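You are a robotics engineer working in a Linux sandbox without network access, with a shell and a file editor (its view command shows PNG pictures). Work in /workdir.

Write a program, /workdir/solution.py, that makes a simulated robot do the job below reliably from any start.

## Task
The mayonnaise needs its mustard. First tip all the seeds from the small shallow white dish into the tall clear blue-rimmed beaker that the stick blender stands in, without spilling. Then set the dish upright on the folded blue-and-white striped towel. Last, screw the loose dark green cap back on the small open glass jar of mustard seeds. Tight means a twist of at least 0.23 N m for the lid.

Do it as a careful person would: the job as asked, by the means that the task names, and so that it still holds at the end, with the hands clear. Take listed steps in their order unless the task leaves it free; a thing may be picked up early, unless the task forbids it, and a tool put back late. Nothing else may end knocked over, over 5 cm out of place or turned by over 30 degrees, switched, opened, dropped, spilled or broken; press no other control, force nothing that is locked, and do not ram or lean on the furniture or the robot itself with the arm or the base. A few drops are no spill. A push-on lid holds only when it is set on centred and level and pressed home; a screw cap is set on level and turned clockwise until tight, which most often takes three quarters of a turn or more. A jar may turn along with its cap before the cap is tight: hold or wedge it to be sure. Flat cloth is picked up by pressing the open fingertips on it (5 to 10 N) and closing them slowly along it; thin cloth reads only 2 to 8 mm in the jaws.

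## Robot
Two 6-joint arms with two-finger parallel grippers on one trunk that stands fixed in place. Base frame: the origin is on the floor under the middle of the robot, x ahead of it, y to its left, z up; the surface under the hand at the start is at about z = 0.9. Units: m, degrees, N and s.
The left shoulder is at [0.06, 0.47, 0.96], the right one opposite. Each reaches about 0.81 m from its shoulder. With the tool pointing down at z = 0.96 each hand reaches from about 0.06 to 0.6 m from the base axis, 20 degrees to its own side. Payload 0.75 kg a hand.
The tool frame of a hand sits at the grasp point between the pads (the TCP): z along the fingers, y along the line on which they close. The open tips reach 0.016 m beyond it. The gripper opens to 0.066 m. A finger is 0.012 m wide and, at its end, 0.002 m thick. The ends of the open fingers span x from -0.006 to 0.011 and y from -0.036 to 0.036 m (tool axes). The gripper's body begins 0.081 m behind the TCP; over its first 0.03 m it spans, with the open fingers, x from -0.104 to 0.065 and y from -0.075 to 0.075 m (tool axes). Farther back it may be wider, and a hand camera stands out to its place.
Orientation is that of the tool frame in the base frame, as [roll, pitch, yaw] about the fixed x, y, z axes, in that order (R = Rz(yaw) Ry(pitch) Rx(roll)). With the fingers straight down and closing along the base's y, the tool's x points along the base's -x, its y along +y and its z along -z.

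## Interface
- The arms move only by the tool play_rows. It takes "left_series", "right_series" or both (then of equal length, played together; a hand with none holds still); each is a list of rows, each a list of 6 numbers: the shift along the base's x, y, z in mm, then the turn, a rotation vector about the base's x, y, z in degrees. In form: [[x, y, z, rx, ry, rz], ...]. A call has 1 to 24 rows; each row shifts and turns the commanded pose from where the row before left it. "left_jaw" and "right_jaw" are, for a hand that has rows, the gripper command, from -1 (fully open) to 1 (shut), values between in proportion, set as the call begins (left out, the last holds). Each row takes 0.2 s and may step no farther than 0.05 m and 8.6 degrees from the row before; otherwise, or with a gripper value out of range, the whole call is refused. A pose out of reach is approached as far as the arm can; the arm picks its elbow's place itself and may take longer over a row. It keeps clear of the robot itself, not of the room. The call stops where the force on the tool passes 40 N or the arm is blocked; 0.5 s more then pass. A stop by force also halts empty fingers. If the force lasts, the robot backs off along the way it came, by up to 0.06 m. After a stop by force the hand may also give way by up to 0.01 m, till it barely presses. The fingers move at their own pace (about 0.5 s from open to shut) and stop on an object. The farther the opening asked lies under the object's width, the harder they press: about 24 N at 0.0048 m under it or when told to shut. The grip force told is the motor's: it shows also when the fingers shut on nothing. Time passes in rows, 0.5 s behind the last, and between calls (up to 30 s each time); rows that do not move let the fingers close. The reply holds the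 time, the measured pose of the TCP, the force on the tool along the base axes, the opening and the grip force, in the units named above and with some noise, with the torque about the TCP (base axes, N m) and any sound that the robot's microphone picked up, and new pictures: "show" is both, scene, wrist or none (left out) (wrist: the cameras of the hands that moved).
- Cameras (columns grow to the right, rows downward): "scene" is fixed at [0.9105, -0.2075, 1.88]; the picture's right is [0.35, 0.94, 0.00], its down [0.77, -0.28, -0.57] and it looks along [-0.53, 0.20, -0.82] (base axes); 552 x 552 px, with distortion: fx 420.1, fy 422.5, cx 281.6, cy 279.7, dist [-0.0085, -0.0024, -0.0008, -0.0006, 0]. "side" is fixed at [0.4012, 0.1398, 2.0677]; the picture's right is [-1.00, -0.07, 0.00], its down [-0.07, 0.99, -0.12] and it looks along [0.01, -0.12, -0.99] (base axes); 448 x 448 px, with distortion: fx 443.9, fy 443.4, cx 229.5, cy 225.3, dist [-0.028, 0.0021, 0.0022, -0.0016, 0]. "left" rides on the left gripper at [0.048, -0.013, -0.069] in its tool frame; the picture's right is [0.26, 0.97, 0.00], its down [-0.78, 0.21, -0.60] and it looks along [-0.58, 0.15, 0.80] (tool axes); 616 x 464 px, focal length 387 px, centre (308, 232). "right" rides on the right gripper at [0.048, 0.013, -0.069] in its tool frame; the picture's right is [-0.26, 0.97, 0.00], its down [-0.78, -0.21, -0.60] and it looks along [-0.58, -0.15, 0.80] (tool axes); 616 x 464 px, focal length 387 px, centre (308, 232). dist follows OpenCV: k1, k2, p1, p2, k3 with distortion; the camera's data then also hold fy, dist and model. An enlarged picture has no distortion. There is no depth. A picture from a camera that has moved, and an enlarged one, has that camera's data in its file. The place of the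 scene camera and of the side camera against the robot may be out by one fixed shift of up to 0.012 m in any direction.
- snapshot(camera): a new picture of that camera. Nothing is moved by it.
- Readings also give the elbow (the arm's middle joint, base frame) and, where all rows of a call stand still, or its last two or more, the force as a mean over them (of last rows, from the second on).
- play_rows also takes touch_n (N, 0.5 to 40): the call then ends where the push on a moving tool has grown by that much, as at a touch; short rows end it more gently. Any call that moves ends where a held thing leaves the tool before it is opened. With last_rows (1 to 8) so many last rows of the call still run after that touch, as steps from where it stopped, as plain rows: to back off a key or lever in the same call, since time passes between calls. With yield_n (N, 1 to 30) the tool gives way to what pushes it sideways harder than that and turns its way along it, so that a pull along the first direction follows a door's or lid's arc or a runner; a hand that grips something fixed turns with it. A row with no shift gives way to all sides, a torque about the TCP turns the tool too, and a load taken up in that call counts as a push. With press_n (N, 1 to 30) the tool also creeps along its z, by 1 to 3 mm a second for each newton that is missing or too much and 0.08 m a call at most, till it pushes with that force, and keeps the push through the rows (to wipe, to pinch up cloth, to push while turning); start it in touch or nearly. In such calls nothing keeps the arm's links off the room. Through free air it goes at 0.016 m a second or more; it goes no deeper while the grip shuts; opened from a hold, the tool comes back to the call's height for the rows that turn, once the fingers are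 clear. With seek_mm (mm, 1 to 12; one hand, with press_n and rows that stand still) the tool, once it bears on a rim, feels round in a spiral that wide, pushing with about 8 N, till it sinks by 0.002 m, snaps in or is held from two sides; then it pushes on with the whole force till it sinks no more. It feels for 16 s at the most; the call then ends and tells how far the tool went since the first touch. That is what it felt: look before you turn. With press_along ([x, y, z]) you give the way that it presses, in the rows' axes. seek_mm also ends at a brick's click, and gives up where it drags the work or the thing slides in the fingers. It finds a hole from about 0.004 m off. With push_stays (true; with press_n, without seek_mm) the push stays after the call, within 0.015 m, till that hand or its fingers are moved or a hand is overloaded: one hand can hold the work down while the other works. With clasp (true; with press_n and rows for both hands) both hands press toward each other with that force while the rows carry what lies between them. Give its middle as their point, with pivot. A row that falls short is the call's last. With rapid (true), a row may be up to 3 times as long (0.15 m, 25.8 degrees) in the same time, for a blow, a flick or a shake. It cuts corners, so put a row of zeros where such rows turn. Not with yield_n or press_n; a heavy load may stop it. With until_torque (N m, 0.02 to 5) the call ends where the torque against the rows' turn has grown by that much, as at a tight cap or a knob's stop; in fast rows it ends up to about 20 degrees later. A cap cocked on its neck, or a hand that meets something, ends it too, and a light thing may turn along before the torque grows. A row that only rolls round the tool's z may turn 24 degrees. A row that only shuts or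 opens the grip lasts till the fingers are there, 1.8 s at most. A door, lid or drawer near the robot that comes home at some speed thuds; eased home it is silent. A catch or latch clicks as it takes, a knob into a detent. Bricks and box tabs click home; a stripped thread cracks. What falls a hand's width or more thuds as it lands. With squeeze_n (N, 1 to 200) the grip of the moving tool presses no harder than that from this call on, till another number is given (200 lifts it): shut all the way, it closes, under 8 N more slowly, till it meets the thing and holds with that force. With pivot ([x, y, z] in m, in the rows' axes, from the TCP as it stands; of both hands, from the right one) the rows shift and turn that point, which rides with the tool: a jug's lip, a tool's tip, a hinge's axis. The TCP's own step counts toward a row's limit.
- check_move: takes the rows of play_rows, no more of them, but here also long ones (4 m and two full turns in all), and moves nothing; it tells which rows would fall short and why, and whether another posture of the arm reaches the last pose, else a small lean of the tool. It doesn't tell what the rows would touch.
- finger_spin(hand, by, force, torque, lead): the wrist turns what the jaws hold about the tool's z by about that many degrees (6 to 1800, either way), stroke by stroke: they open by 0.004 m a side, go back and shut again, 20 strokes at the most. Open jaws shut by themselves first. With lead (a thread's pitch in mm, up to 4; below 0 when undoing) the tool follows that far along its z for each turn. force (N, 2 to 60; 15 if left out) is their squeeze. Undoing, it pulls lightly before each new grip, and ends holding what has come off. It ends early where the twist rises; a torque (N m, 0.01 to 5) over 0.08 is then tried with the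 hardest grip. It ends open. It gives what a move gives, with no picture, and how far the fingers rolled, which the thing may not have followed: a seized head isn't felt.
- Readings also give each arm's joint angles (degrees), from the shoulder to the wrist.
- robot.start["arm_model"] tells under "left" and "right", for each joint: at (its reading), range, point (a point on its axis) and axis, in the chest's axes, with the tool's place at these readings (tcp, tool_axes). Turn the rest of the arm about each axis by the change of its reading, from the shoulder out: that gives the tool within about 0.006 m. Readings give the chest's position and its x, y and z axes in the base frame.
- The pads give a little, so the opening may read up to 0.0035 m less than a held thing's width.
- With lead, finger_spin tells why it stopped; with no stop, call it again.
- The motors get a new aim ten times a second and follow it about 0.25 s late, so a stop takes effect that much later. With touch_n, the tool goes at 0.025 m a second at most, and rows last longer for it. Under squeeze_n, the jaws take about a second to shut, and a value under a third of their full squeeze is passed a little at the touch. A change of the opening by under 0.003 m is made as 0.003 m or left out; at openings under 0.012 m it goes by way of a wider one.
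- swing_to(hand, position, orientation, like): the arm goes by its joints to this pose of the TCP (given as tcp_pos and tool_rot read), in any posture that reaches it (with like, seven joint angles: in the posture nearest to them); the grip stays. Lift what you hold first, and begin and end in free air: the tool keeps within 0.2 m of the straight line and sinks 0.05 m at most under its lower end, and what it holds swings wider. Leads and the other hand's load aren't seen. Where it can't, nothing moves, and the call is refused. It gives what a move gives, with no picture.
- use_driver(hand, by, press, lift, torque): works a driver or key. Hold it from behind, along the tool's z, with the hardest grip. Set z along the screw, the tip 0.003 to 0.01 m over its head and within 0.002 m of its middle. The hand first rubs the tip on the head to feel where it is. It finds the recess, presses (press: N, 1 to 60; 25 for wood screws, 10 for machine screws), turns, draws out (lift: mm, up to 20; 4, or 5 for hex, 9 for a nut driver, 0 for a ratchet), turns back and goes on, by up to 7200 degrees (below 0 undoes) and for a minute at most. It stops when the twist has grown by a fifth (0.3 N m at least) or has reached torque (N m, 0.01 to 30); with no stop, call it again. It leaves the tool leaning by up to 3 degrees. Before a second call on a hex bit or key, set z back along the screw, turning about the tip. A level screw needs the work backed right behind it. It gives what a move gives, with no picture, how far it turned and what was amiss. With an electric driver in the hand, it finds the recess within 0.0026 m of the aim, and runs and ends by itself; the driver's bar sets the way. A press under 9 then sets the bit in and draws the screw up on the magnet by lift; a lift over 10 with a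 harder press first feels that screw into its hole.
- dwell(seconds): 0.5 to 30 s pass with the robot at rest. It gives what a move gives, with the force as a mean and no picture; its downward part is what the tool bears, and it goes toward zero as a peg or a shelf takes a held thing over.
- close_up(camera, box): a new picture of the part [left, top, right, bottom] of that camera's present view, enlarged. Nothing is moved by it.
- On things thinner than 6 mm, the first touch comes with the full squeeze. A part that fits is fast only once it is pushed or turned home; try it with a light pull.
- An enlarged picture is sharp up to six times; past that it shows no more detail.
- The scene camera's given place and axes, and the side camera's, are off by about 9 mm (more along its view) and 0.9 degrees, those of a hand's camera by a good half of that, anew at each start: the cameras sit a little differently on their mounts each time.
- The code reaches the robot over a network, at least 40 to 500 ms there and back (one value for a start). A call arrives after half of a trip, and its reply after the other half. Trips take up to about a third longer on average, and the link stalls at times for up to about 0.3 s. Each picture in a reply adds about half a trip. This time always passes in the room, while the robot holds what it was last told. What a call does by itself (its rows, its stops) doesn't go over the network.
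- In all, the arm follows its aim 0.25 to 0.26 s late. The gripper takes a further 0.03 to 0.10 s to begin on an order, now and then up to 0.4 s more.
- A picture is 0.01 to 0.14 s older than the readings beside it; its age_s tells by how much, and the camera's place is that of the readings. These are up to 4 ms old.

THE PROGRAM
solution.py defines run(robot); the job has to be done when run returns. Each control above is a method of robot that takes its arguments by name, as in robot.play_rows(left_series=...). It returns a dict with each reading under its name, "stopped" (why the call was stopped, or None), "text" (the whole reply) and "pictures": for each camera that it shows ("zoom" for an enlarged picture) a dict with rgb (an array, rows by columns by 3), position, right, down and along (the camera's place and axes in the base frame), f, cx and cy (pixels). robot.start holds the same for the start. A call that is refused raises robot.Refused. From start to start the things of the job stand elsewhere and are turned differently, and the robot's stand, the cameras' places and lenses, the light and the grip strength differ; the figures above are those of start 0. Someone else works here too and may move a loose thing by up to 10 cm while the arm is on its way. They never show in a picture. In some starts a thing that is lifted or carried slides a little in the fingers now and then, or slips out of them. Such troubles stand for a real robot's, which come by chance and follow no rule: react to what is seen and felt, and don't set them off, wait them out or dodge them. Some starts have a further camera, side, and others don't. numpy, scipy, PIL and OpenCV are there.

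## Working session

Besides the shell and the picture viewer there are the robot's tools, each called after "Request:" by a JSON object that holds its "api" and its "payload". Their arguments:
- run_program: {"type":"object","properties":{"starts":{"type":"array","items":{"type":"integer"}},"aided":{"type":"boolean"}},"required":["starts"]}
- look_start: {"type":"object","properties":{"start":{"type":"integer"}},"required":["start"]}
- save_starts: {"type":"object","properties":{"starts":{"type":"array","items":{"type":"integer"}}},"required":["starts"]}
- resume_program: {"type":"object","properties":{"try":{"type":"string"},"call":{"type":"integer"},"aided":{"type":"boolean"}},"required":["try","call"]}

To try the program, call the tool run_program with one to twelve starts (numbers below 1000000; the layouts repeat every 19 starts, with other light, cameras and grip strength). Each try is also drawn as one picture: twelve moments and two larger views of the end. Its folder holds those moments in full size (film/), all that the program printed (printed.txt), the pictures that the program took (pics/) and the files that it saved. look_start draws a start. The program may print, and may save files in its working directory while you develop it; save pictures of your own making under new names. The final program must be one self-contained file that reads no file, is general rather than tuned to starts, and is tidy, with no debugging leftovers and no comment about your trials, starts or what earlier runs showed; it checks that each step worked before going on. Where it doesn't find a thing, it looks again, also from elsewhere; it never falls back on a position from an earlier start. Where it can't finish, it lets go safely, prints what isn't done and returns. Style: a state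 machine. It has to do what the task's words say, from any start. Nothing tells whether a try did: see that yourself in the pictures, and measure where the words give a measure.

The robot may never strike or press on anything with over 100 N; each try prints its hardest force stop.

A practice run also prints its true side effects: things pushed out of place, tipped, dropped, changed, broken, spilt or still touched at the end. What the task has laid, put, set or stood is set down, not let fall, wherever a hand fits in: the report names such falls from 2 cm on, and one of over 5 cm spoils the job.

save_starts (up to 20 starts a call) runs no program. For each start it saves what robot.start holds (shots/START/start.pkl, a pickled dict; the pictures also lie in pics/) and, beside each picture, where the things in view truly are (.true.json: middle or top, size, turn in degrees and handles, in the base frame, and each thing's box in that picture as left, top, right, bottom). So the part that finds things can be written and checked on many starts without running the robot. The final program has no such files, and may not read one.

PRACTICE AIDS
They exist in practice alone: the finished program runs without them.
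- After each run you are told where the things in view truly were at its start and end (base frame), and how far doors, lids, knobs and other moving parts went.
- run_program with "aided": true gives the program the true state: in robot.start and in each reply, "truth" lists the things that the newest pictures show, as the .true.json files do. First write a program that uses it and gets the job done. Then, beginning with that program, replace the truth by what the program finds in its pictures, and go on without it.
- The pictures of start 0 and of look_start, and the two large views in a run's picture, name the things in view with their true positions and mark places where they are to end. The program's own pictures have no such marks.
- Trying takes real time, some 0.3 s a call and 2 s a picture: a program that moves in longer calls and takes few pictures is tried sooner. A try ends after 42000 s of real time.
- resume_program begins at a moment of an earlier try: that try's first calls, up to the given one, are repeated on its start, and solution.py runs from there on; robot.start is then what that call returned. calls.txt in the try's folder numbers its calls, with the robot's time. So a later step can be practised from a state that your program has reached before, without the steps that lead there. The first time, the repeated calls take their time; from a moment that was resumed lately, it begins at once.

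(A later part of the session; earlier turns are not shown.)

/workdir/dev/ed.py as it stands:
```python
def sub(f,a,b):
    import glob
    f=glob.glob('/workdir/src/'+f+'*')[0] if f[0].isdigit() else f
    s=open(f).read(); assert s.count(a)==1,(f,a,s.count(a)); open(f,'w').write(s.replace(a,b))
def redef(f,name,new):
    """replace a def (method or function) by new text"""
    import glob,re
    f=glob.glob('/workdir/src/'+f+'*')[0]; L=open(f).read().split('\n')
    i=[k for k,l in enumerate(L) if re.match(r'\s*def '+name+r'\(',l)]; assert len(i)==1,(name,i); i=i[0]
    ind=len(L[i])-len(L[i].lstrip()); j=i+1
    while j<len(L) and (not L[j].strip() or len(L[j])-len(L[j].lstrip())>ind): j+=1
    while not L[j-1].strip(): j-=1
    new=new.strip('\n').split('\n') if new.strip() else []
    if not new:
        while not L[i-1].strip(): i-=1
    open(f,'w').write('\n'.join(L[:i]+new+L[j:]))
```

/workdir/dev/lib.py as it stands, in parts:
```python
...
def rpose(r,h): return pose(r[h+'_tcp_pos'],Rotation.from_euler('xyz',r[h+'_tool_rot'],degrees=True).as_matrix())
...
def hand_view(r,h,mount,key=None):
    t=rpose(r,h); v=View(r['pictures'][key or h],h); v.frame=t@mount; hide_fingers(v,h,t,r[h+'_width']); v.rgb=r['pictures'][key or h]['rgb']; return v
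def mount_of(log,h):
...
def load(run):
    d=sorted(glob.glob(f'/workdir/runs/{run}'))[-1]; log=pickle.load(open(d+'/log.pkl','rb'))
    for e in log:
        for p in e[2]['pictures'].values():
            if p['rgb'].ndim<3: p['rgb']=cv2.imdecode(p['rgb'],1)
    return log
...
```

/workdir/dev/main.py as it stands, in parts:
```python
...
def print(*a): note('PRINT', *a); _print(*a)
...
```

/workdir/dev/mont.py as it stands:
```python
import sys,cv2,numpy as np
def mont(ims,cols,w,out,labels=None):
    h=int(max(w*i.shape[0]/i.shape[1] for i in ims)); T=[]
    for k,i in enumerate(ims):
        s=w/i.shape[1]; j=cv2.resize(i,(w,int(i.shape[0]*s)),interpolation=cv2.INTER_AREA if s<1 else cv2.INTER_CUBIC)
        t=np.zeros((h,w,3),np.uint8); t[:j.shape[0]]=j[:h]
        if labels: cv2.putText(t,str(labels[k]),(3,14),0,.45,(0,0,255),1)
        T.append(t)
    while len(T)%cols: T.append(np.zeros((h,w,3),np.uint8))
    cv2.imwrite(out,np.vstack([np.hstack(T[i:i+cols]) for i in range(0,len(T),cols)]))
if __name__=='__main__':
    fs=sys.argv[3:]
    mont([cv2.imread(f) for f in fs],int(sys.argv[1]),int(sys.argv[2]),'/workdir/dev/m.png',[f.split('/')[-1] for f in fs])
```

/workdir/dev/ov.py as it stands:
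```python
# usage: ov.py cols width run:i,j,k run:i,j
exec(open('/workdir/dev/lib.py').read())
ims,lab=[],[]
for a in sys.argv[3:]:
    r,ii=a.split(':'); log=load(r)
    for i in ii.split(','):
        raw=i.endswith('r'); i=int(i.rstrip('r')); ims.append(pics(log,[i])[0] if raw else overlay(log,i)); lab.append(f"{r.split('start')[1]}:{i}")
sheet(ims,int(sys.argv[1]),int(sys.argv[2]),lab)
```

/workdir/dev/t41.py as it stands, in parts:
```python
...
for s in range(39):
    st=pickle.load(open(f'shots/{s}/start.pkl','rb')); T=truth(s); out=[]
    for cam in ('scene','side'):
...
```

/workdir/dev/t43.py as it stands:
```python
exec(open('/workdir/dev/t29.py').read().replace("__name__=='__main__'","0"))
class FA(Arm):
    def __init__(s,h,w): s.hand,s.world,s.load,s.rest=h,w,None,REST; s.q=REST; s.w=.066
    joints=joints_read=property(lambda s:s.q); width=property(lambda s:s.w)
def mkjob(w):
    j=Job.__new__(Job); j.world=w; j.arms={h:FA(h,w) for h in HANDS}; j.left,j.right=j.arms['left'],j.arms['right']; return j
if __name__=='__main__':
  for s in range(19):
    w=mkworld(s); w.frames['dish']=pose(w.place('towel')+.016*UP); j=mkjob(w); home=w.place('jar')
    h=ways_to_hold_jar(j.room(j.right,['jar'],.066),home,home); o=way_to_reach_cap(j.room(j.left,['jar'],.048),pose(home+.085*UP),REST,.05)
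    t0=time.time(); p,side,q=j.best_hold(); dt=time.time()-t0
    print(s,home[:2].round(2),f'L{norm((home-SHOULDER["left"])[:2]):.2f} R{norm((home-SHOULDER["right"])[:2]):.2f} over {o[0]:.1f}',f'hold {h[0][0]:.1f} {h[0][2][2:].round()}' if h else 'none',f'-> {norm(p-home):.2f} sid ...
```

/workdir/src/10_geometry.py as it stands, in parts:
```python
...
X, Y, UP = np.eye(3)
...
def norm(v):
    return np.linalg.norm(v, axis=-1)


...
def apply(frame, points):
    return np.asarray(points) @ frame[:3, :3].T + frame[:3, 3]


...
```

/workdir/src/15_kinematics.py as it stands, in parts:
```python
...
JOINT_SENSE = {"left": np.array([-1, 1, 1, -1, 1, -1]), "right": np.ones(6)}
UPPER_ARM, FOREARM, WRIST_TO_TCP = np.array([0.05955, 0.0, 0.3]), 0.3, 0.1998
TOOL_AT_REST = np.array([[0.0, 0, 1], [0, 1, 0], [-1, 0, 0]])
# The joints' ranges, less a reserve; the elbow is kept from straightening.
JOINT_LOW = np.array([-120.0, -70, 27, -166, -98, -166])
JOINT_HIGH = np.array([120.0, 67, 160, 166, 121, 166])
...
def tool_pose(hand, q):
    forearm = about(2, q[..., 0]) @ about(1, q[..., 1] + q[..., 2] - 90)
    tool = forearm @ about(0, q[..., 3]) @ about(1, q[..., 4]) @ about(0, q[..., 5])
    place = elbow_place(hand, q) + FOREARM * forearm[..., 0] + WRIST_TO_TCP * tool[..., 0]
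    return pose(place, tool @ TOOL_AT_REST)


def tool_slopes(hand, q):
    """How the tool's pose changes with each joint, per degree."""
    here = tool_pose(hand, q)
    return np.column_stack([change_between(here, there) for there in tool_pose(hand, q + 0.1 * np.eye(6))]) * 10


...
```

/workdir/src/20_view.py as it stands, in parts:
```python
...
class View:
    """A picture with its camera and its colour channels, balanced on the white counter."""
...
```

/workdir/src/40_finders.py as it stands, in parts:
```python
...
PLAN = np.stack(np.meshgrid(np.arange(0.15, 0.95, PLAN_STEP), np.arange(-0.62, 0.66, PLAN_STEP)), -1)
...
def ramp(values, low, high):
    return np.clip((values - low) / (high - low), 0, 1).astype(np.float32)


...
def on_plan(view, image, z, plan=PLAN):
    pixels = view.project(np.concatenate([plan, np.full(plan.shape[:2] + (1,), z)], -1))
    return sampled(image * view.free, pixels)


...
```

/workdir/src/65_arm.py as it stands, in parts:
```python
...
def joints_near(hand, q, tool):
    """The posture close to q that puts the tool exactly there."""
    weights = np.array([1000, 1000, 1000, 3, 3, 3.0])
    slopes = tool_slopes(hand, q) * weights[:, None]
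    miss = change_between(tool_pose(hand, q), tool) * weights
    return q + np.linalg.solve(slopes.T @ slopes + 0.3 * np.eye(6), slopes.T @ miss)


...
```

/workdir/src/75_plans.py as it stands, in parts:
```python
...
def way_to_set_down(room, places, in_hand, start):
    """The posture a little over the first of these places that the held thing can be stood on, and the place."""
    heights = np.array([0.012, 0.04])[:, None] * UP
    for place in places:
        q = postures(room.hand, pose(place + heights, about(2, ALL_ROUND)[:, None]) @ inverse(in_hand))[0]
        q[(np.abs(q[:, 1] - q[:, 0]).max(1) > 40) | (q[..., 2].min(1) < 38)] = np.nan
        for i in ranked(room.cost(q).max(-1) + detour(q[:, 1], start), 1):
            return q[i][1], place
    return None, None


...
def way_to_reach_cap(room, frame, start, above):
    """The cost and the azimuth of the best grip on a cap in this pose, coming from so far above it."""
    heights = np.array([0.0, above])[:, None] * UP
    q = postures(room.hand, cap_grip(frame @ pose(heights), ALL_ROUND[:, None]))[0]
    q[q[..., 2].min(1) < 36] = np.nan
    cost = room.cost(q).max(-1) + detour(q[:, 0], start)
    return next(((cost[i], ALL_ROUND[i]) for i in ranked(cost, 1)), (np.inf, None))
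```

Request:
{"api": "run_program", "payload": {"starts": [1,7,10], "aided": true}}

```text
start 1: the program ran to its end; ended at 387 s after 180 calls; force stops 0; side effects: mustard seed jar is still touched; mustard seed jar/cap is still touched; picture: runs/011_start1/film.png
truly, at the start (base frame, m): dish of mustard seeds middle [0.455, 0.104, 0.915], turned 178.0 degrees; blending beaker middle [0.643, 0.228, 0.977], turned -90.0 degrees; folded tea towel middle [0.482, -0.12, 0.908], turned -8.0 degrees; mustard seed jar middle [0.288, 0.015, 0.95], turned -153.0 degrees; lid middle [0.42, 0.2, 0.909], turned -90.0 degrees
truly, at the end (base frame, m): dish of mustard seeds middle [0.488, -0.111, 0.932], turned -168.0 degrees; blending beaker middle [0.643, 0.228, 0.977], turned -90.0 degrees; folded tea towel middle [0.484, -0.118, 0.908], turned -8.0 degrees; mustard seed jar middle [0.289, 0.015, 0.95], turned -153.0 degrees; lid middle [0.288, 0.014, 0.996], turned 100.0 degrees; milk jug middle [0.652, -0.143, 0.95], turned -70.0 degrees; blender shaft middle [0.67, 0.237, 1.0], turned -70.0 degrees
truly, parts that move: blender turbo key slides from 0 (shut) to 2 (open) mm: -0 at the start, -0 to -0 on the way, -0 at the end; blender on key slides from 0 (shut) to 2 (open) mm: -0 at the start, -0 to -0 on the way, -0 at the end; speed dial turns from 0 (shut) to 160 (open) degrees: 0 at the start, 0 to 0 on the way, 0 at the end; socket switch turns from -9 (shut) to 9 (open) degrees: 9 at the start, 9 to 9 on the way, 9 at the end; double base unit drawer slides from 0 (shut) to 475 (open) mm: 0 at the start, 0 to 0 on the way, 0 at the end; top drawer slides from 0 (shut) to 475 (open) mm: 0 at the start, 0 to 0 on the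 way, 0 at the end; second drawer slides from 0 (shut) to 475 (open) mm: 0 at the start, 0 to 0 on the way, 0 at the end

start 7: the program ran to its end; ended at 170 s after 113 calls; force stops 6, the hardest at 40 N; side effects: seed dish is still touched; picture: runs/011_start7/film.png
truly, at the start (base frame, m): dish of mustard seeds middle [0.441, 0.069, 0.915], turned -88.0 degrees; blending beaker middle [0.643, 0.228, 0.977], turned -90.0 degrees; folded tea towel middle [0.417, -0.156, 0.908], turned -96.0 degrees; mustard seed jar middle [0.281, 0.176, 0.95], turned 67.0 degrees; lid middle [0.42, 0.2, 0.909], turned -90.0 degrees; double base unit drawer middle [0.478, -0.337, 0.778], slid to 0.0 (shut 0.0, open 0.475); top drawer middle [0.479, 0.315, 0.78], slid to 0.0 (shut 0.0, open 0.475)
truly, at the end (base frame, m): dish of mustard seeds middle [0.414, -0.144, 0.962], turned -53.0 degrees; blending beaker middle [0.643, 0.228, 0.977], turned -90.0 degrees; folded tea towel middle [0.417, -0.157, 0.908], turned -96.0 degrees; mustard seed jar middle [0.281, 0.176, 0.95], turned 67.0 degrees; milk jug middle [0.652, -0.143, 0.95], turned -70.0 degrees; double base unit drawer middle [0.478, -0.337, 0.778], slid to 0.0 (shut 0.0, open 0.475); lid middle [0.42, 0.2, 0.909], turned -90.0 degrees; oil bottle middle [0.81, -0.17, 1.036], turned -70.0 degrees; ramekin of sugar middle [0.7, -0.38, 0.923], turned -90.0 degrees; flowered cup middle [0.778, 0.141, 0.943], turned -70.0 degrees; blender shaft middle [0.67, 0.237, 1.0], turned -70.0 degrees; lid middle [0.81, -0.17, 1.167], turned -70.0 degrees
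truly, parts that move: double base unit drawer slides from 0 (shut) to 475 (open) mm: 0 at the start, 0 to 0 on the way, 0 at the end; top drawer slides from 0 (shut) to 475 (open) mm: 0 at the start, 0 to 0 on the way, 0 at the end; blender turbo key slides from 0 (shut) to 2 (open) mm: -0 at the start, -0 to -0 on the way, -0 at the end; blender on key slides from 0 (shut) to 2 (open) mm: -0 at the start, -0 to -0 on the way, -0 at the end; speed dial turns from 0 (shut) to 160 (open) degrees: 0 at the start, 0 to 0 on the way, 0 at the end; socket switch turns from -9 (shut) to 9 (open) degrees: 9 at the start, 9 to 9 on the way, 9 at the end; second drawer slides from 0 (shut) to 475 (open) mm: 0 at the start, 0 to 0 on the way, 0 at the end
CHECK_DISH: the left arm was stopped: stopped in row 3 (left hand): the force on the tool passed its limit at 40 N (the readings are from after the stop); the commanded pose is now the measured one
PINCH_DISH: the left arm was stopped: stopped in row 4 (left hand): the force on the tool passed its limit at 40 N (the readings are from after the stop); the commanded pose is now the measured one
PINCH_DISH: the left arm was stopped: stopped in row 4 (left hand): the force on the tool passed its limit at 40 N (the readings are from after the stop); the commanded pose is now the measured one
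PINCH_DISH: the left arm was stopped: stopped in row 2 (left hand): the force on the tool passed its limit at 40 N (the readings are from after the stop); the commanded pose is now the measured one
PINCH_DISH: the left arm was stopped: stopped in row 5 (left hand): the force on the tool passed its limit at 40 N (the readings are from after the stop); the commanded pose is now the measured one
SET_DISH: the left arm was stopped: stopped in row 5 (left hand): the force on the tool passed its limit at 40 N (the readings are from after the stop); the commanded pose is now the measured one

start 10: the program ran to its end; ended at 262 s after 129 calls; force stops 0; side effects: mustard seed jar is still touched; picture: runs/011_start10/film.png
truly, at the start (base frame, m): dish of mustard seeds middle [0.469, 0.093, 0.915], turned -117.0 degrees; blending beaker middle [0.643, 0.228, 0.977], turned -90.0 degrees; folded tea towel middle [0.48, -0.111, 0.908], turned -177.0 degrees; mustard seed jar middle [0.367, 0.085, 0.95], turned 86.0 degrees; lid middle [0.42, 0.2, 0.909], turned -90.0 degrees; double base unit drawer middle [0.478, -0.337, 0.778], slid to 0.0 (shut 0.0, open 0.475); top drawer middle [0.479, 0.315, 0.78], slid to 0.0 (shut 0.0, open 0.475)
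truly, at the end (base frame, m): dish of mustard seeds middle [0.475, -0.102, 0.932], turned -90.0 degrees; blending beaker middle [0.643, 0.228, 0.977], turned -90.0 degrees; folded tea towel middle [0.481, -0.112, 0.908], turned -177.0 degrees; mustard seed jar middle [0.37, 0.085, 0.95], turned 73.0 degrees; lid middle [0.37, 0.085, 0.995], turned -12.0 degrees; top drawer middle [0.479, 0.315, 0.78], slid to 0.0 (shut 0.0, open 0.475); blender shaft middle [0.67, 0.237, 1.0], turned -70.0 degrees; milk jug middle [0.652, -0.143, 0.95], turned -70.0 degrees; stick blender middle [0.719, 0.254, 1.171], turned -70.0 degrees; flowered cup middle [0.778, 0.141, 0.943], turned -70.0 degrees; blender turbo key middle [0.695, 0.246, 1.203], slid to -0.0 (shut 0.0, open 0.002); blender on key middle [0.701, 0.248, 1.227], slid to -0.0 (shut 0.0, open 0.002)
truly, parts that move: double base unit drawer slides from 0 (shut) to 475 (open) mm: 0 at the start, 0 to 0 on the way, 0 at the end; top drawer slides from 0 (shut) to 475 (open) mm: 0 at the start, 0 to 0 on the way, 0 at the end; blender turbo key slides from 0 (shut) to 2 (open) mm: -0 at the start, -0 to -0 on the way, -0 at the end; blender on key slides from 0 (shut) to 2 (open) mm: -0 at the start, -0 to -0 on the way, -0 at the end; speed dial turns from 0 (shut) to 160 (open) degrees: 0 at the start, 0 to 0 on the way, 0 at the end; socket switch turns from -9 (shut) to 9 (open) degrees: 9 at the start, 9 to 9 on the way, 9 at the end
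```

```bash
cd /workdir && for s in 1 10; do echo "#### $s"; awk '/HOLD_JAR t/{f=1} f' runs/011_start$s/notes.txt | grep -v '^  File\|^    ' | cut -c1-520 | head -45; done; echo '#### 7';  awk '/POUR t/{f=1} f' runs/011_start7/notes.txt | cut -c1-140 | head -22; grep ===== runs/011_start1/notes.txt | tr '\n' ' '
```

```text
#### 1
[123] ===== HOLD_JAR t 211.000
[126] see jar right m0.79 s1.00 c0.71 [ 3.7 -2.5] chi 5
[130] see jar right m0.71 s0.32 c1.00 [ 4.6 -2.3] chi 2
[132] see jar right m0.86 s0.57 c1.00 [ 4.5 -2.5] chi 1
[136] ===== GRIP_CAP t 244.700
[139] see jar left m0.80 s0.73 c0.86 [ 6.6 -1.2] chi 0
[141] see cap left m0.98 s1.00 c1.00 [ 4.6 -2.3] chi 0
[143] see cap left m1.00 s1.00 c1.00 [ 4.9 -2.3] chi 0
[146] see cap left m1.00 s1.00 c1.00 [ 5.  -2.3] chi 0
[153] held cap m1.00 s0.80 w38.2 F30 [ 2.9 -0.  22. ] [0.425 0.198 0.91 ] tilt 0 | [0.42, 0.2, 0.91] yaw -90 tilt 0
[155] held cap m1.00 s0.79 w38.2 F31 [ 3. -0. 22.] [0.424 0.199 0.936] tilt 1 | [0.419, 0.201, 0.936] yaw -90 tilt 0
[155] ===== SEAT_CAP t 280.500
[158] held cap m1.00 s0.72 w38.2 F30 [ 3.  -0.  21.9] [0.295 0.015 1.025] tilt 1 | [0.29, 0.017, 1.024] yaw -86 tilt 1
[161] held cap m1.00 s0.72 w38.2 F30 [ 3.  -0.  21.9] [0.296 0.014 1.015] tilt 0 | [0.291, 0.016, 1.014] yaw -86 tilt 1
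[161] ===== EXP
[164] hover t 291.700 tool [0.2982 0.0129 1.0276] spin -37.000 w 0.038 F [ 14.3 -26.1   9. ] [ 0.26  0.24 -0.09] cap [0.291, 0.016, 1.014] yaw -86 tilt 1 jar [0.291, 0.015, 0.95] yaw -153 tilt 0 ["left joints allow a turn about the tool's z of: [200.0, -140.0]"]
[168] seek t 313.100 tool [0.2907 0.0157 1.0108] spin -39.000 w 0.038 F [ 16.2 -26.3  19.2] [ 0.15 -0.25  0.07] cap [0.284, 0.018, 0.998] yaw -84 tilt 1 jar [0.285, 0.017, 0.95] yaw -152 tilt 1 ["left joints allow a turn about the tool's z of: [210.0, -140.0]", 'the left tool went since the first touch: [-0.0065, 0.002, -0.0005]']
[172] spin t 322.400 tool [0.2798 0.0219 1.0028] spin 81.000 w 0.059 F [ 0.7 -0.3  3. ] [-0.43 -0.21 -0.02] cap [0.285, 0.018, 0.997] yaw 156 tilt 2 jar [0.286, 0.017, 0.95] yaw -152 tilt 2 ['fingers rolled: 120.0', 'strokes: 2']
[173] STOPPED finger_spin the arm has no room for the strokes
[176] spin t 355.900 tool [0.2835 0.023  1.0086] spin 163.000 w 0.037 F [ 2.7 -4.8  0. ] [-0.36 -0.02  0.06] cap [0.288, 0.015, 0.996] yaw 101 tilt 1 jar [0.289, 0.015, 0.95] yaw -153 tilt 1 ['fingers rolled: 63.0', 'strokes: 4', 'stopped: the arm has no room for the strokes']
[177] STOPPED finger_spin the arm has no room for the strokes
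[180] spin t 384.900 tool [0.2846 0.0246 1.0065] spin 172.000 w 0.036 F [  8.3 -11.5   8.2] [0.27 0.26 0.02] cap [0.288, 0.014, 0.996] yaw 100 tilt 2 jar [0.289, 0.015, 0.95] yaw -153 tilt 2 ['fingers rolled: 3.0', 'strokes: 3', 'stopped: the arm has no room for the strokes']
[180] END 
   dish [0.488, -0.111, 0.932] yaw -168 tilt 0 
   jar [0.289, 0.015, 0.95] yaw -153 tilt 2 
   cap [0.288, 0.014, 0.996] yaw 100 tilt 2 
   beaker [0.643, 0.228, 0.977] yaw -90 tilt 0 
   towel [0.484, -0.118, 0.908] yaw -8 tilt 0
#### 10
[73] ===== HOLD_JAR t 102.900
[75] see jar right m0.77 s1.00 c0.74 [ 0.2 -4.6] chi 2
[78] see jar right m0.74 s0.34 c0.49 [-0.3 -5.4] chi 16
[80] see jar right m0.84 s0.53 c1.00 [ 0.3 -4.5] chi 8
[84] ===== GRIP_CAP t 128.200
[86] see jar left m0.83 s0.73 c0.85 [ 2.2 -3.8] chi 2
[88] see cap left m0.98 s1.00 c1.00 [ 0.6 -4.5] chi 1
[90] see cap left m0.97 s1.00 c1.00 [ 0.6 -4.3] chi 0
[94] see cap left m0.99 s1.00 c1.00 [ 0.6 -4.3] chi 0
[98] held cap m1.00 s0.77 w38.1 F27 [ 0.8 -0.  18.4] [0.421 0.195 0.909] tilt 0 | [0.42, 0.2, 0.909] yaw -90 tilt 0
[100] held cap m1.00 s0.77 w38.1 F26 [ 0.8 -0.  18.3] [0.42  0.195 0.938] tilt 0 | [0.42, 0.199, 0.938] yaw -90 tilt 0
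[100] ===== SEAT_CAP t 151.200
[102] held cap m1.00 s0.66 w37.8 F26 [ 0.8  0.  18.4] [0.372 0.08  1.033] tilt 0 | [0.373, 0.085, 1.033] yaw -87 tilt 0
[110] held cap m1.00 s0.67 w37.8 F26 [ 0.8 -0.  18.4] [0.372 0.08  1.016] tilt 0 | [0.372, 0.085, 1.016] yaw -87 tilt 0
[110] ===== EXP
[113] hover t 166.200 tool [0.3728 0.0798 1.0255] spin -21.000 w 0.038 F [ 1.3 -0.9  3.5] [ 0.27  0.13 -0.02] cap [0.372, 0.085, 1.016] yaw -87 tilt 0 jar [0.37, 0.085, 0.95] yaw 85 tilt 0 ["left joints allow a turn about the tool's z of: [190.0, -150.0]"]
[114] STOPPED play_rows stopped in row 2 (left hand): it sank and bears again, or is held from two sides; the commanded pose is now the measured one
[117] seek t 172.700 tool [0.3725 0.0797 1.0093] spin -21.000 w 0.038 F [ 2.9 -5.4  4.1] [-0.08 -0.03 -0.03] cap [0.373, 0.084, 1.001] yaw -86 tilt 18 jar [0.37, 0.085, 0.95] yaw 85 tilt 0 ["left joints allow a turn about the tool's z of: [190.0, -150.0]", 'the left tool went since the first touch: [-0.0006, 0.0004, -0.009]', 'stopped in row 2 (left hand): it sank and bears again, or is held from two sides; the commanded pose is now the measured one']
[121] spin t 189.700 tool [0.3706 0.0794 1.0079] spin 110.000 w 0.058 F [ 6.5 -9.2  3.9] [-0.04 -0.02  0.06] cap [0.373, 0.085, 0.997] yaw 148 tilt 2 jar [0.372, 0.084, 0.95] yaw 77 tilt 2 ['fingers rolled: 120.0', 'strokes: 3']
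[122] STOPPED finger_spin the arm has no room for the strokes
[125] spin t 220.800 tool [0.3706 0.0811 1.0126] spin 149.000 w 0.038 F [-0.6  1.   0.2] [-0.29 -0.01  0.08] cap [0.371, 0.085, 0.996] yaw 77 tilt 1 jar [0.371, 0.085, 0.95] yaw 77 tilt 1 ['fingers rolled: 73.0', 'strokes: 4', 'stopped: the arm has no room for the strokes']
[126] STOPPED finger_spin the twist at the wrist rose to the torque asked for
[129] spin t 261.800 tool [0.3706 0.0814 1.0112] spin 117.000 w 0.058 F [ 1.7 -1.6  1.3] [ 0.04 -0.05 -0.04] cap [0.37, 0.085, 0.995] yaw -12 tilt 0 jar [0.37, 0.085, 0.95] yaw 73 tilt 0 ['fingers rolled: 75.0', 'strokes: 3', 'stopped: the twist at the wrist rose to the torque asked for']
[129] END 
   dish [0.475, -0.102, 0.932] yaw -90 tilt 0 
   jar [0.37, 0.085, 0.95] yaw 73 tilt 0 
   cap [0.37, 0.085, 0.995] yaw -12 tilt 0 
   beaker [0.643, 0.228, 0.977] yaw -90 tilt 0 
   towel [0.481, -0.112, 0.908] yaw -177 tilt 0
#### 7
[47] ===== POUR t 57.500
[53] ===== SET_DISH t 75.400
[54] held dish m0.66 s0.30 w7.7 F32 depth 11.0 [0.593 0.171 1.087] tilt 3 | [0.6, 0.18, 1.088] yaw -17 tilt 3
[55] see towel scene m0.94 s0.99 c0.71 [-8.5 -6.6] chi 0
[58] held dish m0.96 s0.29 w7.7 F33 depth 10.8 [ 0.402 -0.149  0.971] tilt 1 | [0.412, -0.143, 0.974] yaw -56 tilt 1
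[59]   no towel left m0.89 s0.20 c0.62 [-8.4 -9.2] 
[59]   no towel left m0.89 s0.20 c0.62 [-8.5 -9.1] 
[60] see towel scene m0.71 s0.83 c0.41 [-8.6 -6.4] chi 0
[65] ===== CHECK_DISH t 91.900
[67] STOPPED play_rows stopped in row 3 (left hand): the force on the tool passed its limit at 40 N (the readings are from after the stop); 
[67] PRINT CHECK_DISH: the left arm was stopped: stopped in row 3 (left hand): the force on the tool passed its limit at 40 N (the readings 
[67] ===== RECOVER t 95.000
[67] ===== PINCH_DISH t 95.000
[68] STOPPED play_rows stopped in row 4 (left hand): the force on the tool passed its limit at 40 N (the readings are from after the stop); 
[68] PRINT PINCH_DISH: the left arm was stopped: stopped in row 4 (left hand): the force on the tool passed its limit at 40 N (the readings 
[68] ===== RECOVER t 96.300
[68] ===== PINCH_DISH t 96.300
[69] STOPPED play_rows stopped in row 4 (left hand): the force on the tool passed its limit at 40 N (the readings are from after the stop); 
[69] PRINT PINCH_DISH: the left arm was stopped: stopped in row 4 (left hand): the force on the tool passed its limit at 40 N (the readings 
[69] ===== RECOVER t 97.600
[69] ===== PINCH_DISH t 97.600
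[71] see dish left m0.98 s1.00 c0.00 [-10.5  -5.7] chi 0
[0] ===== SURVEY t 0.000 [29] ===== PINCH_DISH t 35.500 [41] ===== CARRY_DISH t 58.900 [46] ===== POUR t 70.400 [53] ===== SET_DISH t 92.600 [67] ===== PINCH_DISH t 118.000 [104] ===== SET_DISH t 176.700 [118] ===== CHECK_DISH t 200.300 [123] ===== HOLD_JAR t 211.000 [136] ===== GRIP_CAP t 244.700 [155] ===== SEAT_CAP t 280.500 [161] ===== EXP 
```

```bash
cd /workdir
cat > dev/t44.py <<'E'
exec(open('/workdir/dev/lib.py').read())
def jr(r,h='left'): return joints_near(h,np.delete(r[h+'_joint angles'],2)*JOINT_SENSE[h],rpose(r,h))
log=load('011_start10')
for i in range(101,110):
    c,k,r,x=log[i]
    if c=='play_rows': print(i,np.sum(k['left_series'],0).round(1),len(k['left_series']),r['left_tcp_pos'],jr(r).round(2))
R=[]
for run in sorted(glob.glob('runs/0*')):
    try: log=pickle.load(open(run+'/log.pkl','rb'))
    except Exception: continue
    for e in log:
        r=e[2]
        if 'left_tcp_pos' in r and e[0]=='play_rows' and 'left_series' in e[1]:
            q=jr(r); J=tool_slopes('left',q); J=np.vstack([np.degrees(J[:3]),J[3:]]); R.append(np.r_[int(run.split('start')[1]),q,norm(r['left_contact_force']),J.T@np.r_[r['left_contact_force'],r['left_moment']],bool(r['stopped'])])
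R=np.array(R)
for s in np.unique(R[:,0]): print(int(s),(R[:,0]==s).sum(),np.percentile(np.abs(R[R[:,0]==s,8:14]),90,axis=0).round(2))
for lo in range(25,80,5):
    m=(R[:,3]>=lo)&(R[:,3]<lo+5)
    if m.any(): print(lo,m.sum(),np.percentile(R[m,7],[50,100]).round())
print(R[(R[:,-1]>0)&(R[:,0]==7)].round(1))
E
python dev/t44.py 2>&1 | tail -40
```

```text
101 [ -49.1 -113.3   79.5    0.2    1.1    0.9] 13 [0.3742, 0.0851, 1.043] [-51.36  30.72  48.66   1.48 101.32 -18.18]
103 [-1.3  3.1 -6.9 -0.6 -0.9 -0.1] 7 [0.3749, 0.0856, 1.0227] [-51.42  30.19  53.5    1.87  97.36 -18.69]
104 [-1.2 -0.9  5.4 -0.6  0.1 -0.7] 5 [0.3742, 0.086, 1.0232] [-51.4   30.14  53.48   1.72  97.57 -18.27]
105 [ 0.2 -0.2  1.8 -0.2 -0.2  0. ] 5 [0.3731, 0.0848, 1.0245] [-51.44  30.05  53.38   1.37  97.55 -17.96]
106 [ 1.3  1.   0.   0.3 -0.4  0.1] 5 [0.3747, 0.0862, 1.0265] [-51.4   29.85  53.34   1.88  97.54 -17.96]
107 [  0.4  -2.9 -15.9   1.1   1.5  -0.1] 5 [0.3739, 0.0851, 1.0265] [-51.43  29.93  53.2    1.57  97.59 -18.02]
108 [ 0.1 -0.1 -0.9  0.1  0.1 -0. ] 5 [0.3739, 0.085, 1.0264] [-51.43  29.94  53.19   1.57  97.58 -17.93]
109 [ 0.1 -0.1 -0.8  0.1  0.   0.4] 5 [0.374, 0.0848, 1.0261] [-51.45  29.92  53.29   1.6   97.42 -17.95]
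0 151 [1.5  3.19 4.86 0.64 3.04 0.09]
1 210 [2.33 3.25 5.33 0.68 4.1  0.08]
2 245 [1.62 3.25 4.66 0.63 3.27 0.07]
3 117 [1.02 4.92 5.36 0.57 3.24 0.11]
7 68 [1.23 4.37 7.4  0.44 6.18 0.08]
8 57 [1.8  3.85 5.48 0.61 3.98 0.11]
10 52 [0.86 3.47 5.96 0.5  4.6  0.07]
12 17 [0.59 1.7  4.88 0.15 3.17 0.05]
25 5 [13. 32.]
30 9 [21. 38.]
35 18 [18. 39.]
40 31 [23. 39.]
45 45 [17. 36.]
50 52 [12. 33.]
55 35 [15. 36.]
60 26 [14. 30.]
65 35 [11. 25.]
70 118 [ 8. 27.]
75 43 [10. 21.]
[[   7.   -63.2   47.7   36.4   -1.7   57.4 -142.7   36.9   -0.5    3.8    7.4    0.     6.2    0.1    1. ]
 [   7.   -63.4   46.3   39.2   -0.3   56.6 -137.1   36.1   -0.6    3.8    7.6   -0.     6.2    0.1    1. ]
 [   7.   -63.7   44.3   42.6    1.2   55.1 -131.7   34.2    0.     3.4    7.4    0.1    5.8    0.1    1. ]
 [   7.   -62.9   47.4   36.2   16.6   59.7  130.2   14.6    0.8    2.6    3.6   -0.1    2.8    0.     1. ]
 [   7.   -60.3   48.2   40.7    8.8   54.1  143.9   17.4    0.2    2.9    4.3   -0.     3.1    0.1    1. ]
 [   7.   -60.8   47.2   40.6   10.9   53.9  142.    11.7    0.1    1.8    2.7   -0.1    1.8    0.     1. ]]
```

```bash
cd /workdir && cat > dev/t44.py <<'E'
exec(open('/workdir/dev/lib.py').read())
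def jr(r,h='left'): return joints_near(h,np.delete(r[h+'_joint angles'],2)*JOINT_SENSE[h],rpose(r,h))
def Jw(q):
    w=lambda q:apply(tool_pose('left',q),-WRIST_TO_TCP*UP); return np.column_stack([(w(q+d*.01)-w(q))/np.radians(.01) for d in np.eye(6)[:3]])
R=[]
for run in sorted(glob.glob('runs/0*')):
    try: log=pickle.load(open(run+'/log.pkl','rb'))
    except Exception: continue
    for i,e in enumerate(log):
        r=e[2]
        if 'left_tcp_pos' in r and e[0]=='play_rows' and 'left_series' in e[1]:
            q=jr(r); R.append(np.r_[int(run.split('start')[1]),q[:3],norm(r['left_contact_force']),Jw(q).T@r['left_contact_force'],bool(r['stopped']),int(run[5:8]),i])
R=np.array(R)
for s in np.unique(R[:,0]):
    print(int(s),*[np.percentile(np.abs(R[m,5:8]),90,axis=0).round(2) for m in ((R[:,0]==s)&(R[:,3]<60),(R[:,0]==s)&(R[:,3]>=60)) if m.any()])
print(R[(R[:,4]>27)&(R[:,3]>44)].round(1)[:25])
E
python dev/t44.py 2>&1 | tail -40
```

```text
0 [0.55 3.5  2.36]
1 [0.86 4.   2.21] [0.63 3.27 2.35]
2 [0.69 4.18 1.96] [0.65 3.75 2.15]
3 [0.53 4.18 2.5 ] [0.71 4.31 2.81]
7 [0.7  4.24 2.09] [0.59 4.   2.39]
8 [0.91 4.24 2.79] [0.47 3.05 2.11]
10 [0.57 3.74 2.39] [0.62 2.52 2.14]
12 [0.59 2.91 1.9 ]
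[[  2.  -32.9  24.2  58.1  27.3  -0.7   4.3  -1.    0.    7.   35. ]
 [  2.  -68.   44.7  46.2  31.7   0.3   4.4  -0.6   0.    7.  116. ]
 [  1.  -57.   42.7  51.8  29.8  -0.5   3.7  -1.2   0.    8.   45. ]
 [  1.  -56.9  41.8  48.5  31.3  -0.1   3.3  -1.4   0.    8.   66. ]
 [  1.  -55.5  48.7  46.5  27.5   0.   -1.9   1.6   0.    8.   76. ]
 [  1.  -55.5  48.4  44.   33.2  -0.5   4.   -0.8   0.    8.   86. ]
 [  3.  -45.8  18.3  88.9  29.3   0.9 -12.6  -8.5   0.    8.   78. ]
 [  3.  -27.4  19.9  58.9  28.9   0.1   4.3  -1.3   0.   10.   46. ]
 [  3.  -19.7  21.6  56.5  28.5  -0.4  -1.3   2.7   0.   10.   50. ]
 [  3.  -27.3  20.6  60.1  29.7   0.5   4.1  -1.6   0.   10.   61. ]
 [  8.  -29.6  29.1  44.5  27.2   0.4   3.7  -0.5   0.   10.   60. ]
 [  8.  -30.6  28.6  45.9  32.2   0.7   4.5  -0.6   0.   10.   61. ]
 [  8.  -64.8  39.4  47.1  27.9   0.5  -2.2   1.5   0.   10.   65. ]
 [  8.  -67.   41.3  45.2  27.3   0.5  -1.7   1.6   0.   10.   67. ]
 [  1.  -32.1  27.1  48.3  28.5  -0.3  -1.8   1.9   0.   11.   45. ]
 [  1.  -62.9  34.2  45.6  31.1   0.4   3.3  -1.1   0.   11.  160. ]
 [  1.  -63.8  27.8  59.8  36.4   1.4  -1.8  -5.4   0.   11.  165. ]
 [ 10.  -55.   45.   49.5  29.8  -0.6   3.2  -1.3   0.   11.   62. ]
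 [ 10.  -55.   44.7  50.5  29.2  -0.1   2.8  -1.5   0.   11.   64. ]
 [ 10.  -57.3  37.9  50.   30.6  -0.1   3.2  -1.4   0.   11.   69. ]
 [ 10.  -51.4  30.7  48.7  27.    0.2  -1.8   1.7   0.   11.  101. ]
 [  7.  -17.6  22.5  51.1  27.2   0.4  -2.3   1.6   0.   11.   23. ]
 [  7.  -32.6  24.8  51.8  31.3  -0.2  -1.2   2.7   0.   11.   46. ]
 [  7.  -33.3  25.7  52.7  32.8   0.3   3.9  -1.5   0.   11.   53. ]
 [  7.  -64.2  40.2  47.6  36.1   0.3   4.2  -1.3   0.   11.   70. ]]
```

```bash
cd /workdir
python - <<'E'
exec(open('dev/ed.py').read())
sub('15','''# The joints' ranges, less a reserve; the elbow is kept from straightening.
JOINT_LOW = np.array([-120.0, -70, 27,''','''# The joints' ranges, less a reserve. With a straighter elbow the joints' friction alone would read as a force stop.
JOINT_LOW = np.array([-120.0, -70, 52,''')
sub('75','q[(np.abs(q[:, 1] - q[:, 0]).max(1) > 40) | (q[..., 2].min(1) < 38)] = np.nan','q[np.abs(q[:, 1] - q[:, 0]).max(1) > 40] = np.nan')
sub('75','    q[q[..., 2].min(1) < 36] = np.nan\n','')
E
tail -5 dev/t29.py; timeout 500 python dev/t29.py 2>&1 | head -24; python dev/t43.py 2>&1 | cut -c1-100 | tail -20
```

```text
    t=time.time(); print(s,plan(mkworld(s)),round(time.time()-t,1))
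  rng=np.random.default_rng(0); 
  for s in range(60):
    w=mkworld(s,rng)
    if plan(w) is None: print('FAIL',s,{k:w.place(k)[:2] for k in THINGS})
0 n0 grip 1 pick 0.9 pour 2.8 [ 85. -42.  60. -65.] [  57.    3.   61. -158.] [  65. -113.   82. -152.] towel off 0.14 0.1
1 n0 grip 1 pick 0.9 pour 2.8 [ 99. -44.  48. -71.] [  57.    3.   61. -158.] [  65. -113.   82. -152.] towel off 0.04 0.1
2 n0 grip 1 pick 0.9 pour 2.3 [ 92. -43.  59. -62.] [  64.   -1.   60. -152.] [  65. -111.   86. -156.] towel off 0.02 0.1
3 n0 grip 1 pick 0.9 pour 2.3 [ 86. -42.  60. -65.] [  64.   -1.   60. -152.] [  65. -111.   86. -156.] towel off 0.00 0.1
4 n0 grip 1 pick 1.0 pour 2.8 [ 91. -34.  37. -97.] [  57.    3.   61. -158.] [  65. -113.   82. -152.] towel off 0.10 0.1
5 n0 grip 1 pick 0.9 pour 2.3 [ 84. -42.  63. -62.] [  64.   -1.   60. -152.] [  65. -111.   86. -156.] towel off 0.05 0.1
6 n20 grip 1 pick 2.7 pour 2.3 [ 89. -42.  66. -55.] [  64.   -1.   60. -152.] [  65. -111.   86. -156.] towel off 0.05 0.3
7 n0 grip 1 pick 0.9 pour 2.8 [ 91. -43.  55. -67.] [  57.    3.   61. -158.] [  65. -113.   82. -152.] towel off 0.04 0.1
8 n0 grip 1 pick 0.9 pour 2.8 [ 80. -41.  61. -67.] [  57.    3.   61. -158.] [  65. -113.   82. -152.] towel off 0.00 0.1
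9 n0 grip 1 pick 0.9 pour 2.3 [ 91. -43.  57. -64.] [  64.   -1.   60. -152.] [  65. -111.   86. -156.] towel off 0.00 0.1
10 n0 grip 1 pick 0.9 pour 2.8 [ 88. -42.  59. -65.] [  57.    3.   61. -158.] [  65. -113.   82. -152.] towel off 0.04 0.1
11 n0 grip 1 pick 0.9 pour 2.3 [ 86. -42.  60. -64.] [  64.   -1.   60. -152.] [  65. -111.   86. -156.] towel off 0.06 0.1
12 n0 grip 1 pick 0.9 pour 2.8 [ 86. -42.  60. -65.] [  57.    3.   61. -158.] [  65. -113.   82. -152.] towel off 0.04 0.1
13 n0 grip 1 pick 1.0 pour 2.8 [104. -39.  34. -91.] [  57.    3.   61. -158.] [  65. -113.   82. -152.] towel off 0.09 0.1
14 n0 grip 1 pick 0.9 pour 2.8 [ 79. -41.  62. -67.] [  57.    3.   61. -158.] [  65. -113.   82. -152.] towel off 0.08 0.1
15 n0 grip 1 pick 1.1 pour 2.3 [100. -44.  59. -56.] [  64.   -1.   60. -152.] [  65. -111.   86. -156.] towel off 0.00 0.1
16 n0 grip 1 pick 0.9 pour 2.8 [ 76. -40.  62. -69.] [  57.    3.   61. -158.] [  65. -113.   82. -152.] towel off 0.00 0.1
17 n0 grip 1 pick 0.9 pour 2.3 [106. -45.  57. -55.] [  64.   -1.   60. -152.] [  65. -111.   86. -156.] towel off 0.00 0.1
18 n0 grip 1 pick 1.9 pour 2.3 [ 91. -43.  58. -63.] [  64.   -1.   60. -152.] [  65. -111.   86. -156.] towel off 0.00 0.1
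FAIL 6 {'dish': array([0.3977, 0.1341]), 'jar': array([0.337, 0.205]), 'cap': array([0.42, 0.25]), 'beaker': array([0.643, 0.278]), 'towel': array([ 0.393, -0.179])}
FAIL 55 {'dish': array([0.43 , 0.161]), 'jar': array([0.3591, 0.2251]), 'cap': array([0.42, 0.25]), 'beaker': array([0.643, 0.278]), 'towel': array([ 0.349, -0.068])}
0 [0.31 0.01] L0.52 R0.54 over inf hold 1.6 [136.   0. -44.  -0.] -> 0.08 side 0 [136.   0. -44.  -0
1 [0.29 0.02] L0.51 R0.54 over inf hold 1.6 [137.   0. -44.   0.] -> 0.06 side 0 [137.   0. -44.   0
2 [0.34 0.05] L0.50 R0.59 over inf hold 1.6 [125.  -0. -40.   0.] -> 0.04 side 0 [125.  -0. -40.   0
3 [0.33 0.11] L0.46 R0.64 over 0.3 hold 2.0 [111.  41. -40. -28.] -> 0.00 side -15 [111.  41. -40. -
Traceback (most recent call last):
  File "/workdir/dev/t43.py", line 11, in <module>
    t0=time.time(); p,side,q=j.best_hold(); dt=time.time()-t0
                             ~~~~~~~~~~~^^
  File "/workdir/src/80_job.py", line 247, in best_hold
    raise Trouble("the jar can't be held where both hands reach it")
Trouble: the jar can't be held where both hands reach it
```

```bash
cd /workdir && python dev/ov.py 4 380 011_start10:102r,112r,113r,111r,115r,116r,117r,129r 011_start1:158r,164r,168r,180r 2>&1 | tail
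```

```text
(no output)
```

View /workdir/dev/m.png

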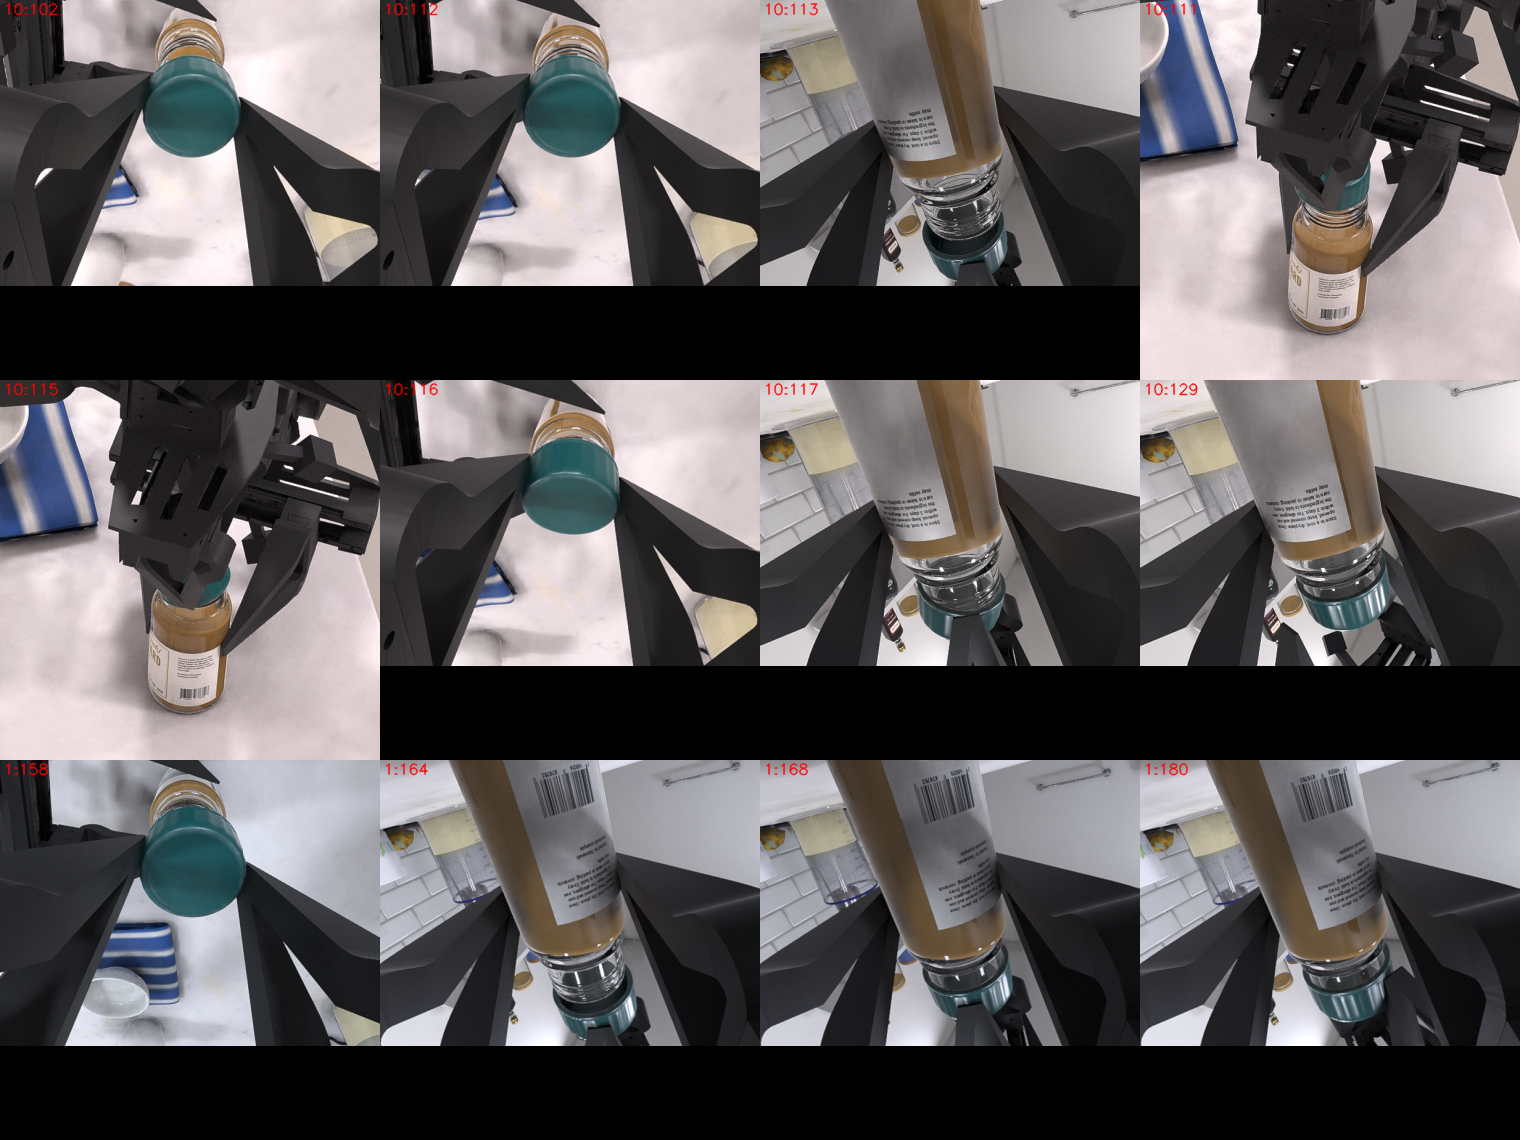

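```bash
cd /workdir && cat > dev/t45.py <<'E'
exec(open('/workdir/dev/lib.py').read())
out=[]
for s in range(39):
    st=pickle.load(open(f'shots/{s}/start.pkl','rb')); o=[]
    for cam in ('scene','side'):
        if cam in st['pictures']:
            v=View(st['pictures'][cam],cam); pale=on_plan(v,ramp(v.grey,.5,.7),.9)
            fr=[]
            for y0,y1 in ((-.3,-.1),(-.1,.1),(.1,.3),(-.3,.3)):
                m=(PLAN[:,0,1]>y0)&(PLAN[:,0,1]<y1); fr.append(round(PLAN[0,np.argmax(pale[m].mean(0)>.5),0]*1e3))
            o.append(fr)
    out.append(f'{s}:{o}')
print(' '.join(out).replace(', ',','))
E
python dev/t45.py 2>&1 | tail
```

```text
0:[[242,242,242,242],[206,256,208,208]] 1:[[224,222,226,224],[212,248,250,214]] 2:[[190,188,392,190],[228,270,224,228]] 3:[[212,214,278,214],[204,230,228,228]] 4:[[176,178,246,178],[188,242,182,238]] 5:[[180,184,228,200],[184,248,246,186]] 6:[[228,232,234,232],[234,254,234,234]] 7:[[220,162,162,164],[188,238,188,190]] 8:[[268,268,268,268],[228,252,230,230]] 9:[[226,226,228,226],[218,242,240,242]] 10:[[220,220,234,220],[212,252,208,212]] 11:[[184,194,194,198],[196,196,256,196]] 12:[[244,178,176,178],[202,242,202,204]] 13:[[190,194,198,192],[184,180,150,178]] 14:[[194,206,230,218],[202,254,204,206]] 15:[[236,190,190,190],[186,244,184,204]] 16:[[266,216,220,218],[194,254,194,196]] 17:[[250,206,206,206],[220,258,220,222]] 18:[[178,180,218,180],[184,254,184,186]] 19:[[274,272,268,272],[214,246,208,214]] 20:[[166,168,230,168],[198,244,196,198]] 21:[[258,252,244,252],[222,252,218,222]] 22:[[160,180,222,192],[198,240,196,198]] 23:[[204,206,388,208],[216,244,214,216]] 24:[[222,158,156,158],[194,240,196,196]] 25:[[224,224,226,224],[220,240,222,222]] 26:[[264,260,256,260],[234,258,258,258]] 27:[[250,250,250,250],[252,252,228,252]] 28:[[236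,232,234,234],[198,236,196,198]] 29:[[226,226,228,226],[224,250,224,226]] 30:[[212,226,242,236],[176,240,176,240]] 31:[[168,168,312,168],[206,252,204,208]] 32:[[228,226,238,228],[238,150,150,150]] 33:[[200,216,240,220],[210,244,216,214]] 34:[[200,198,250,200],[216,246,216,218]] 35:[[234,234,234,234],[212,242,212,214]] 36:[[264,248,250,250],[226,256,230,228]] 37:[[258,256,254,256],[202,256,202,204]] 38:[[234,236,238,236],[192,248,190,192]]
```

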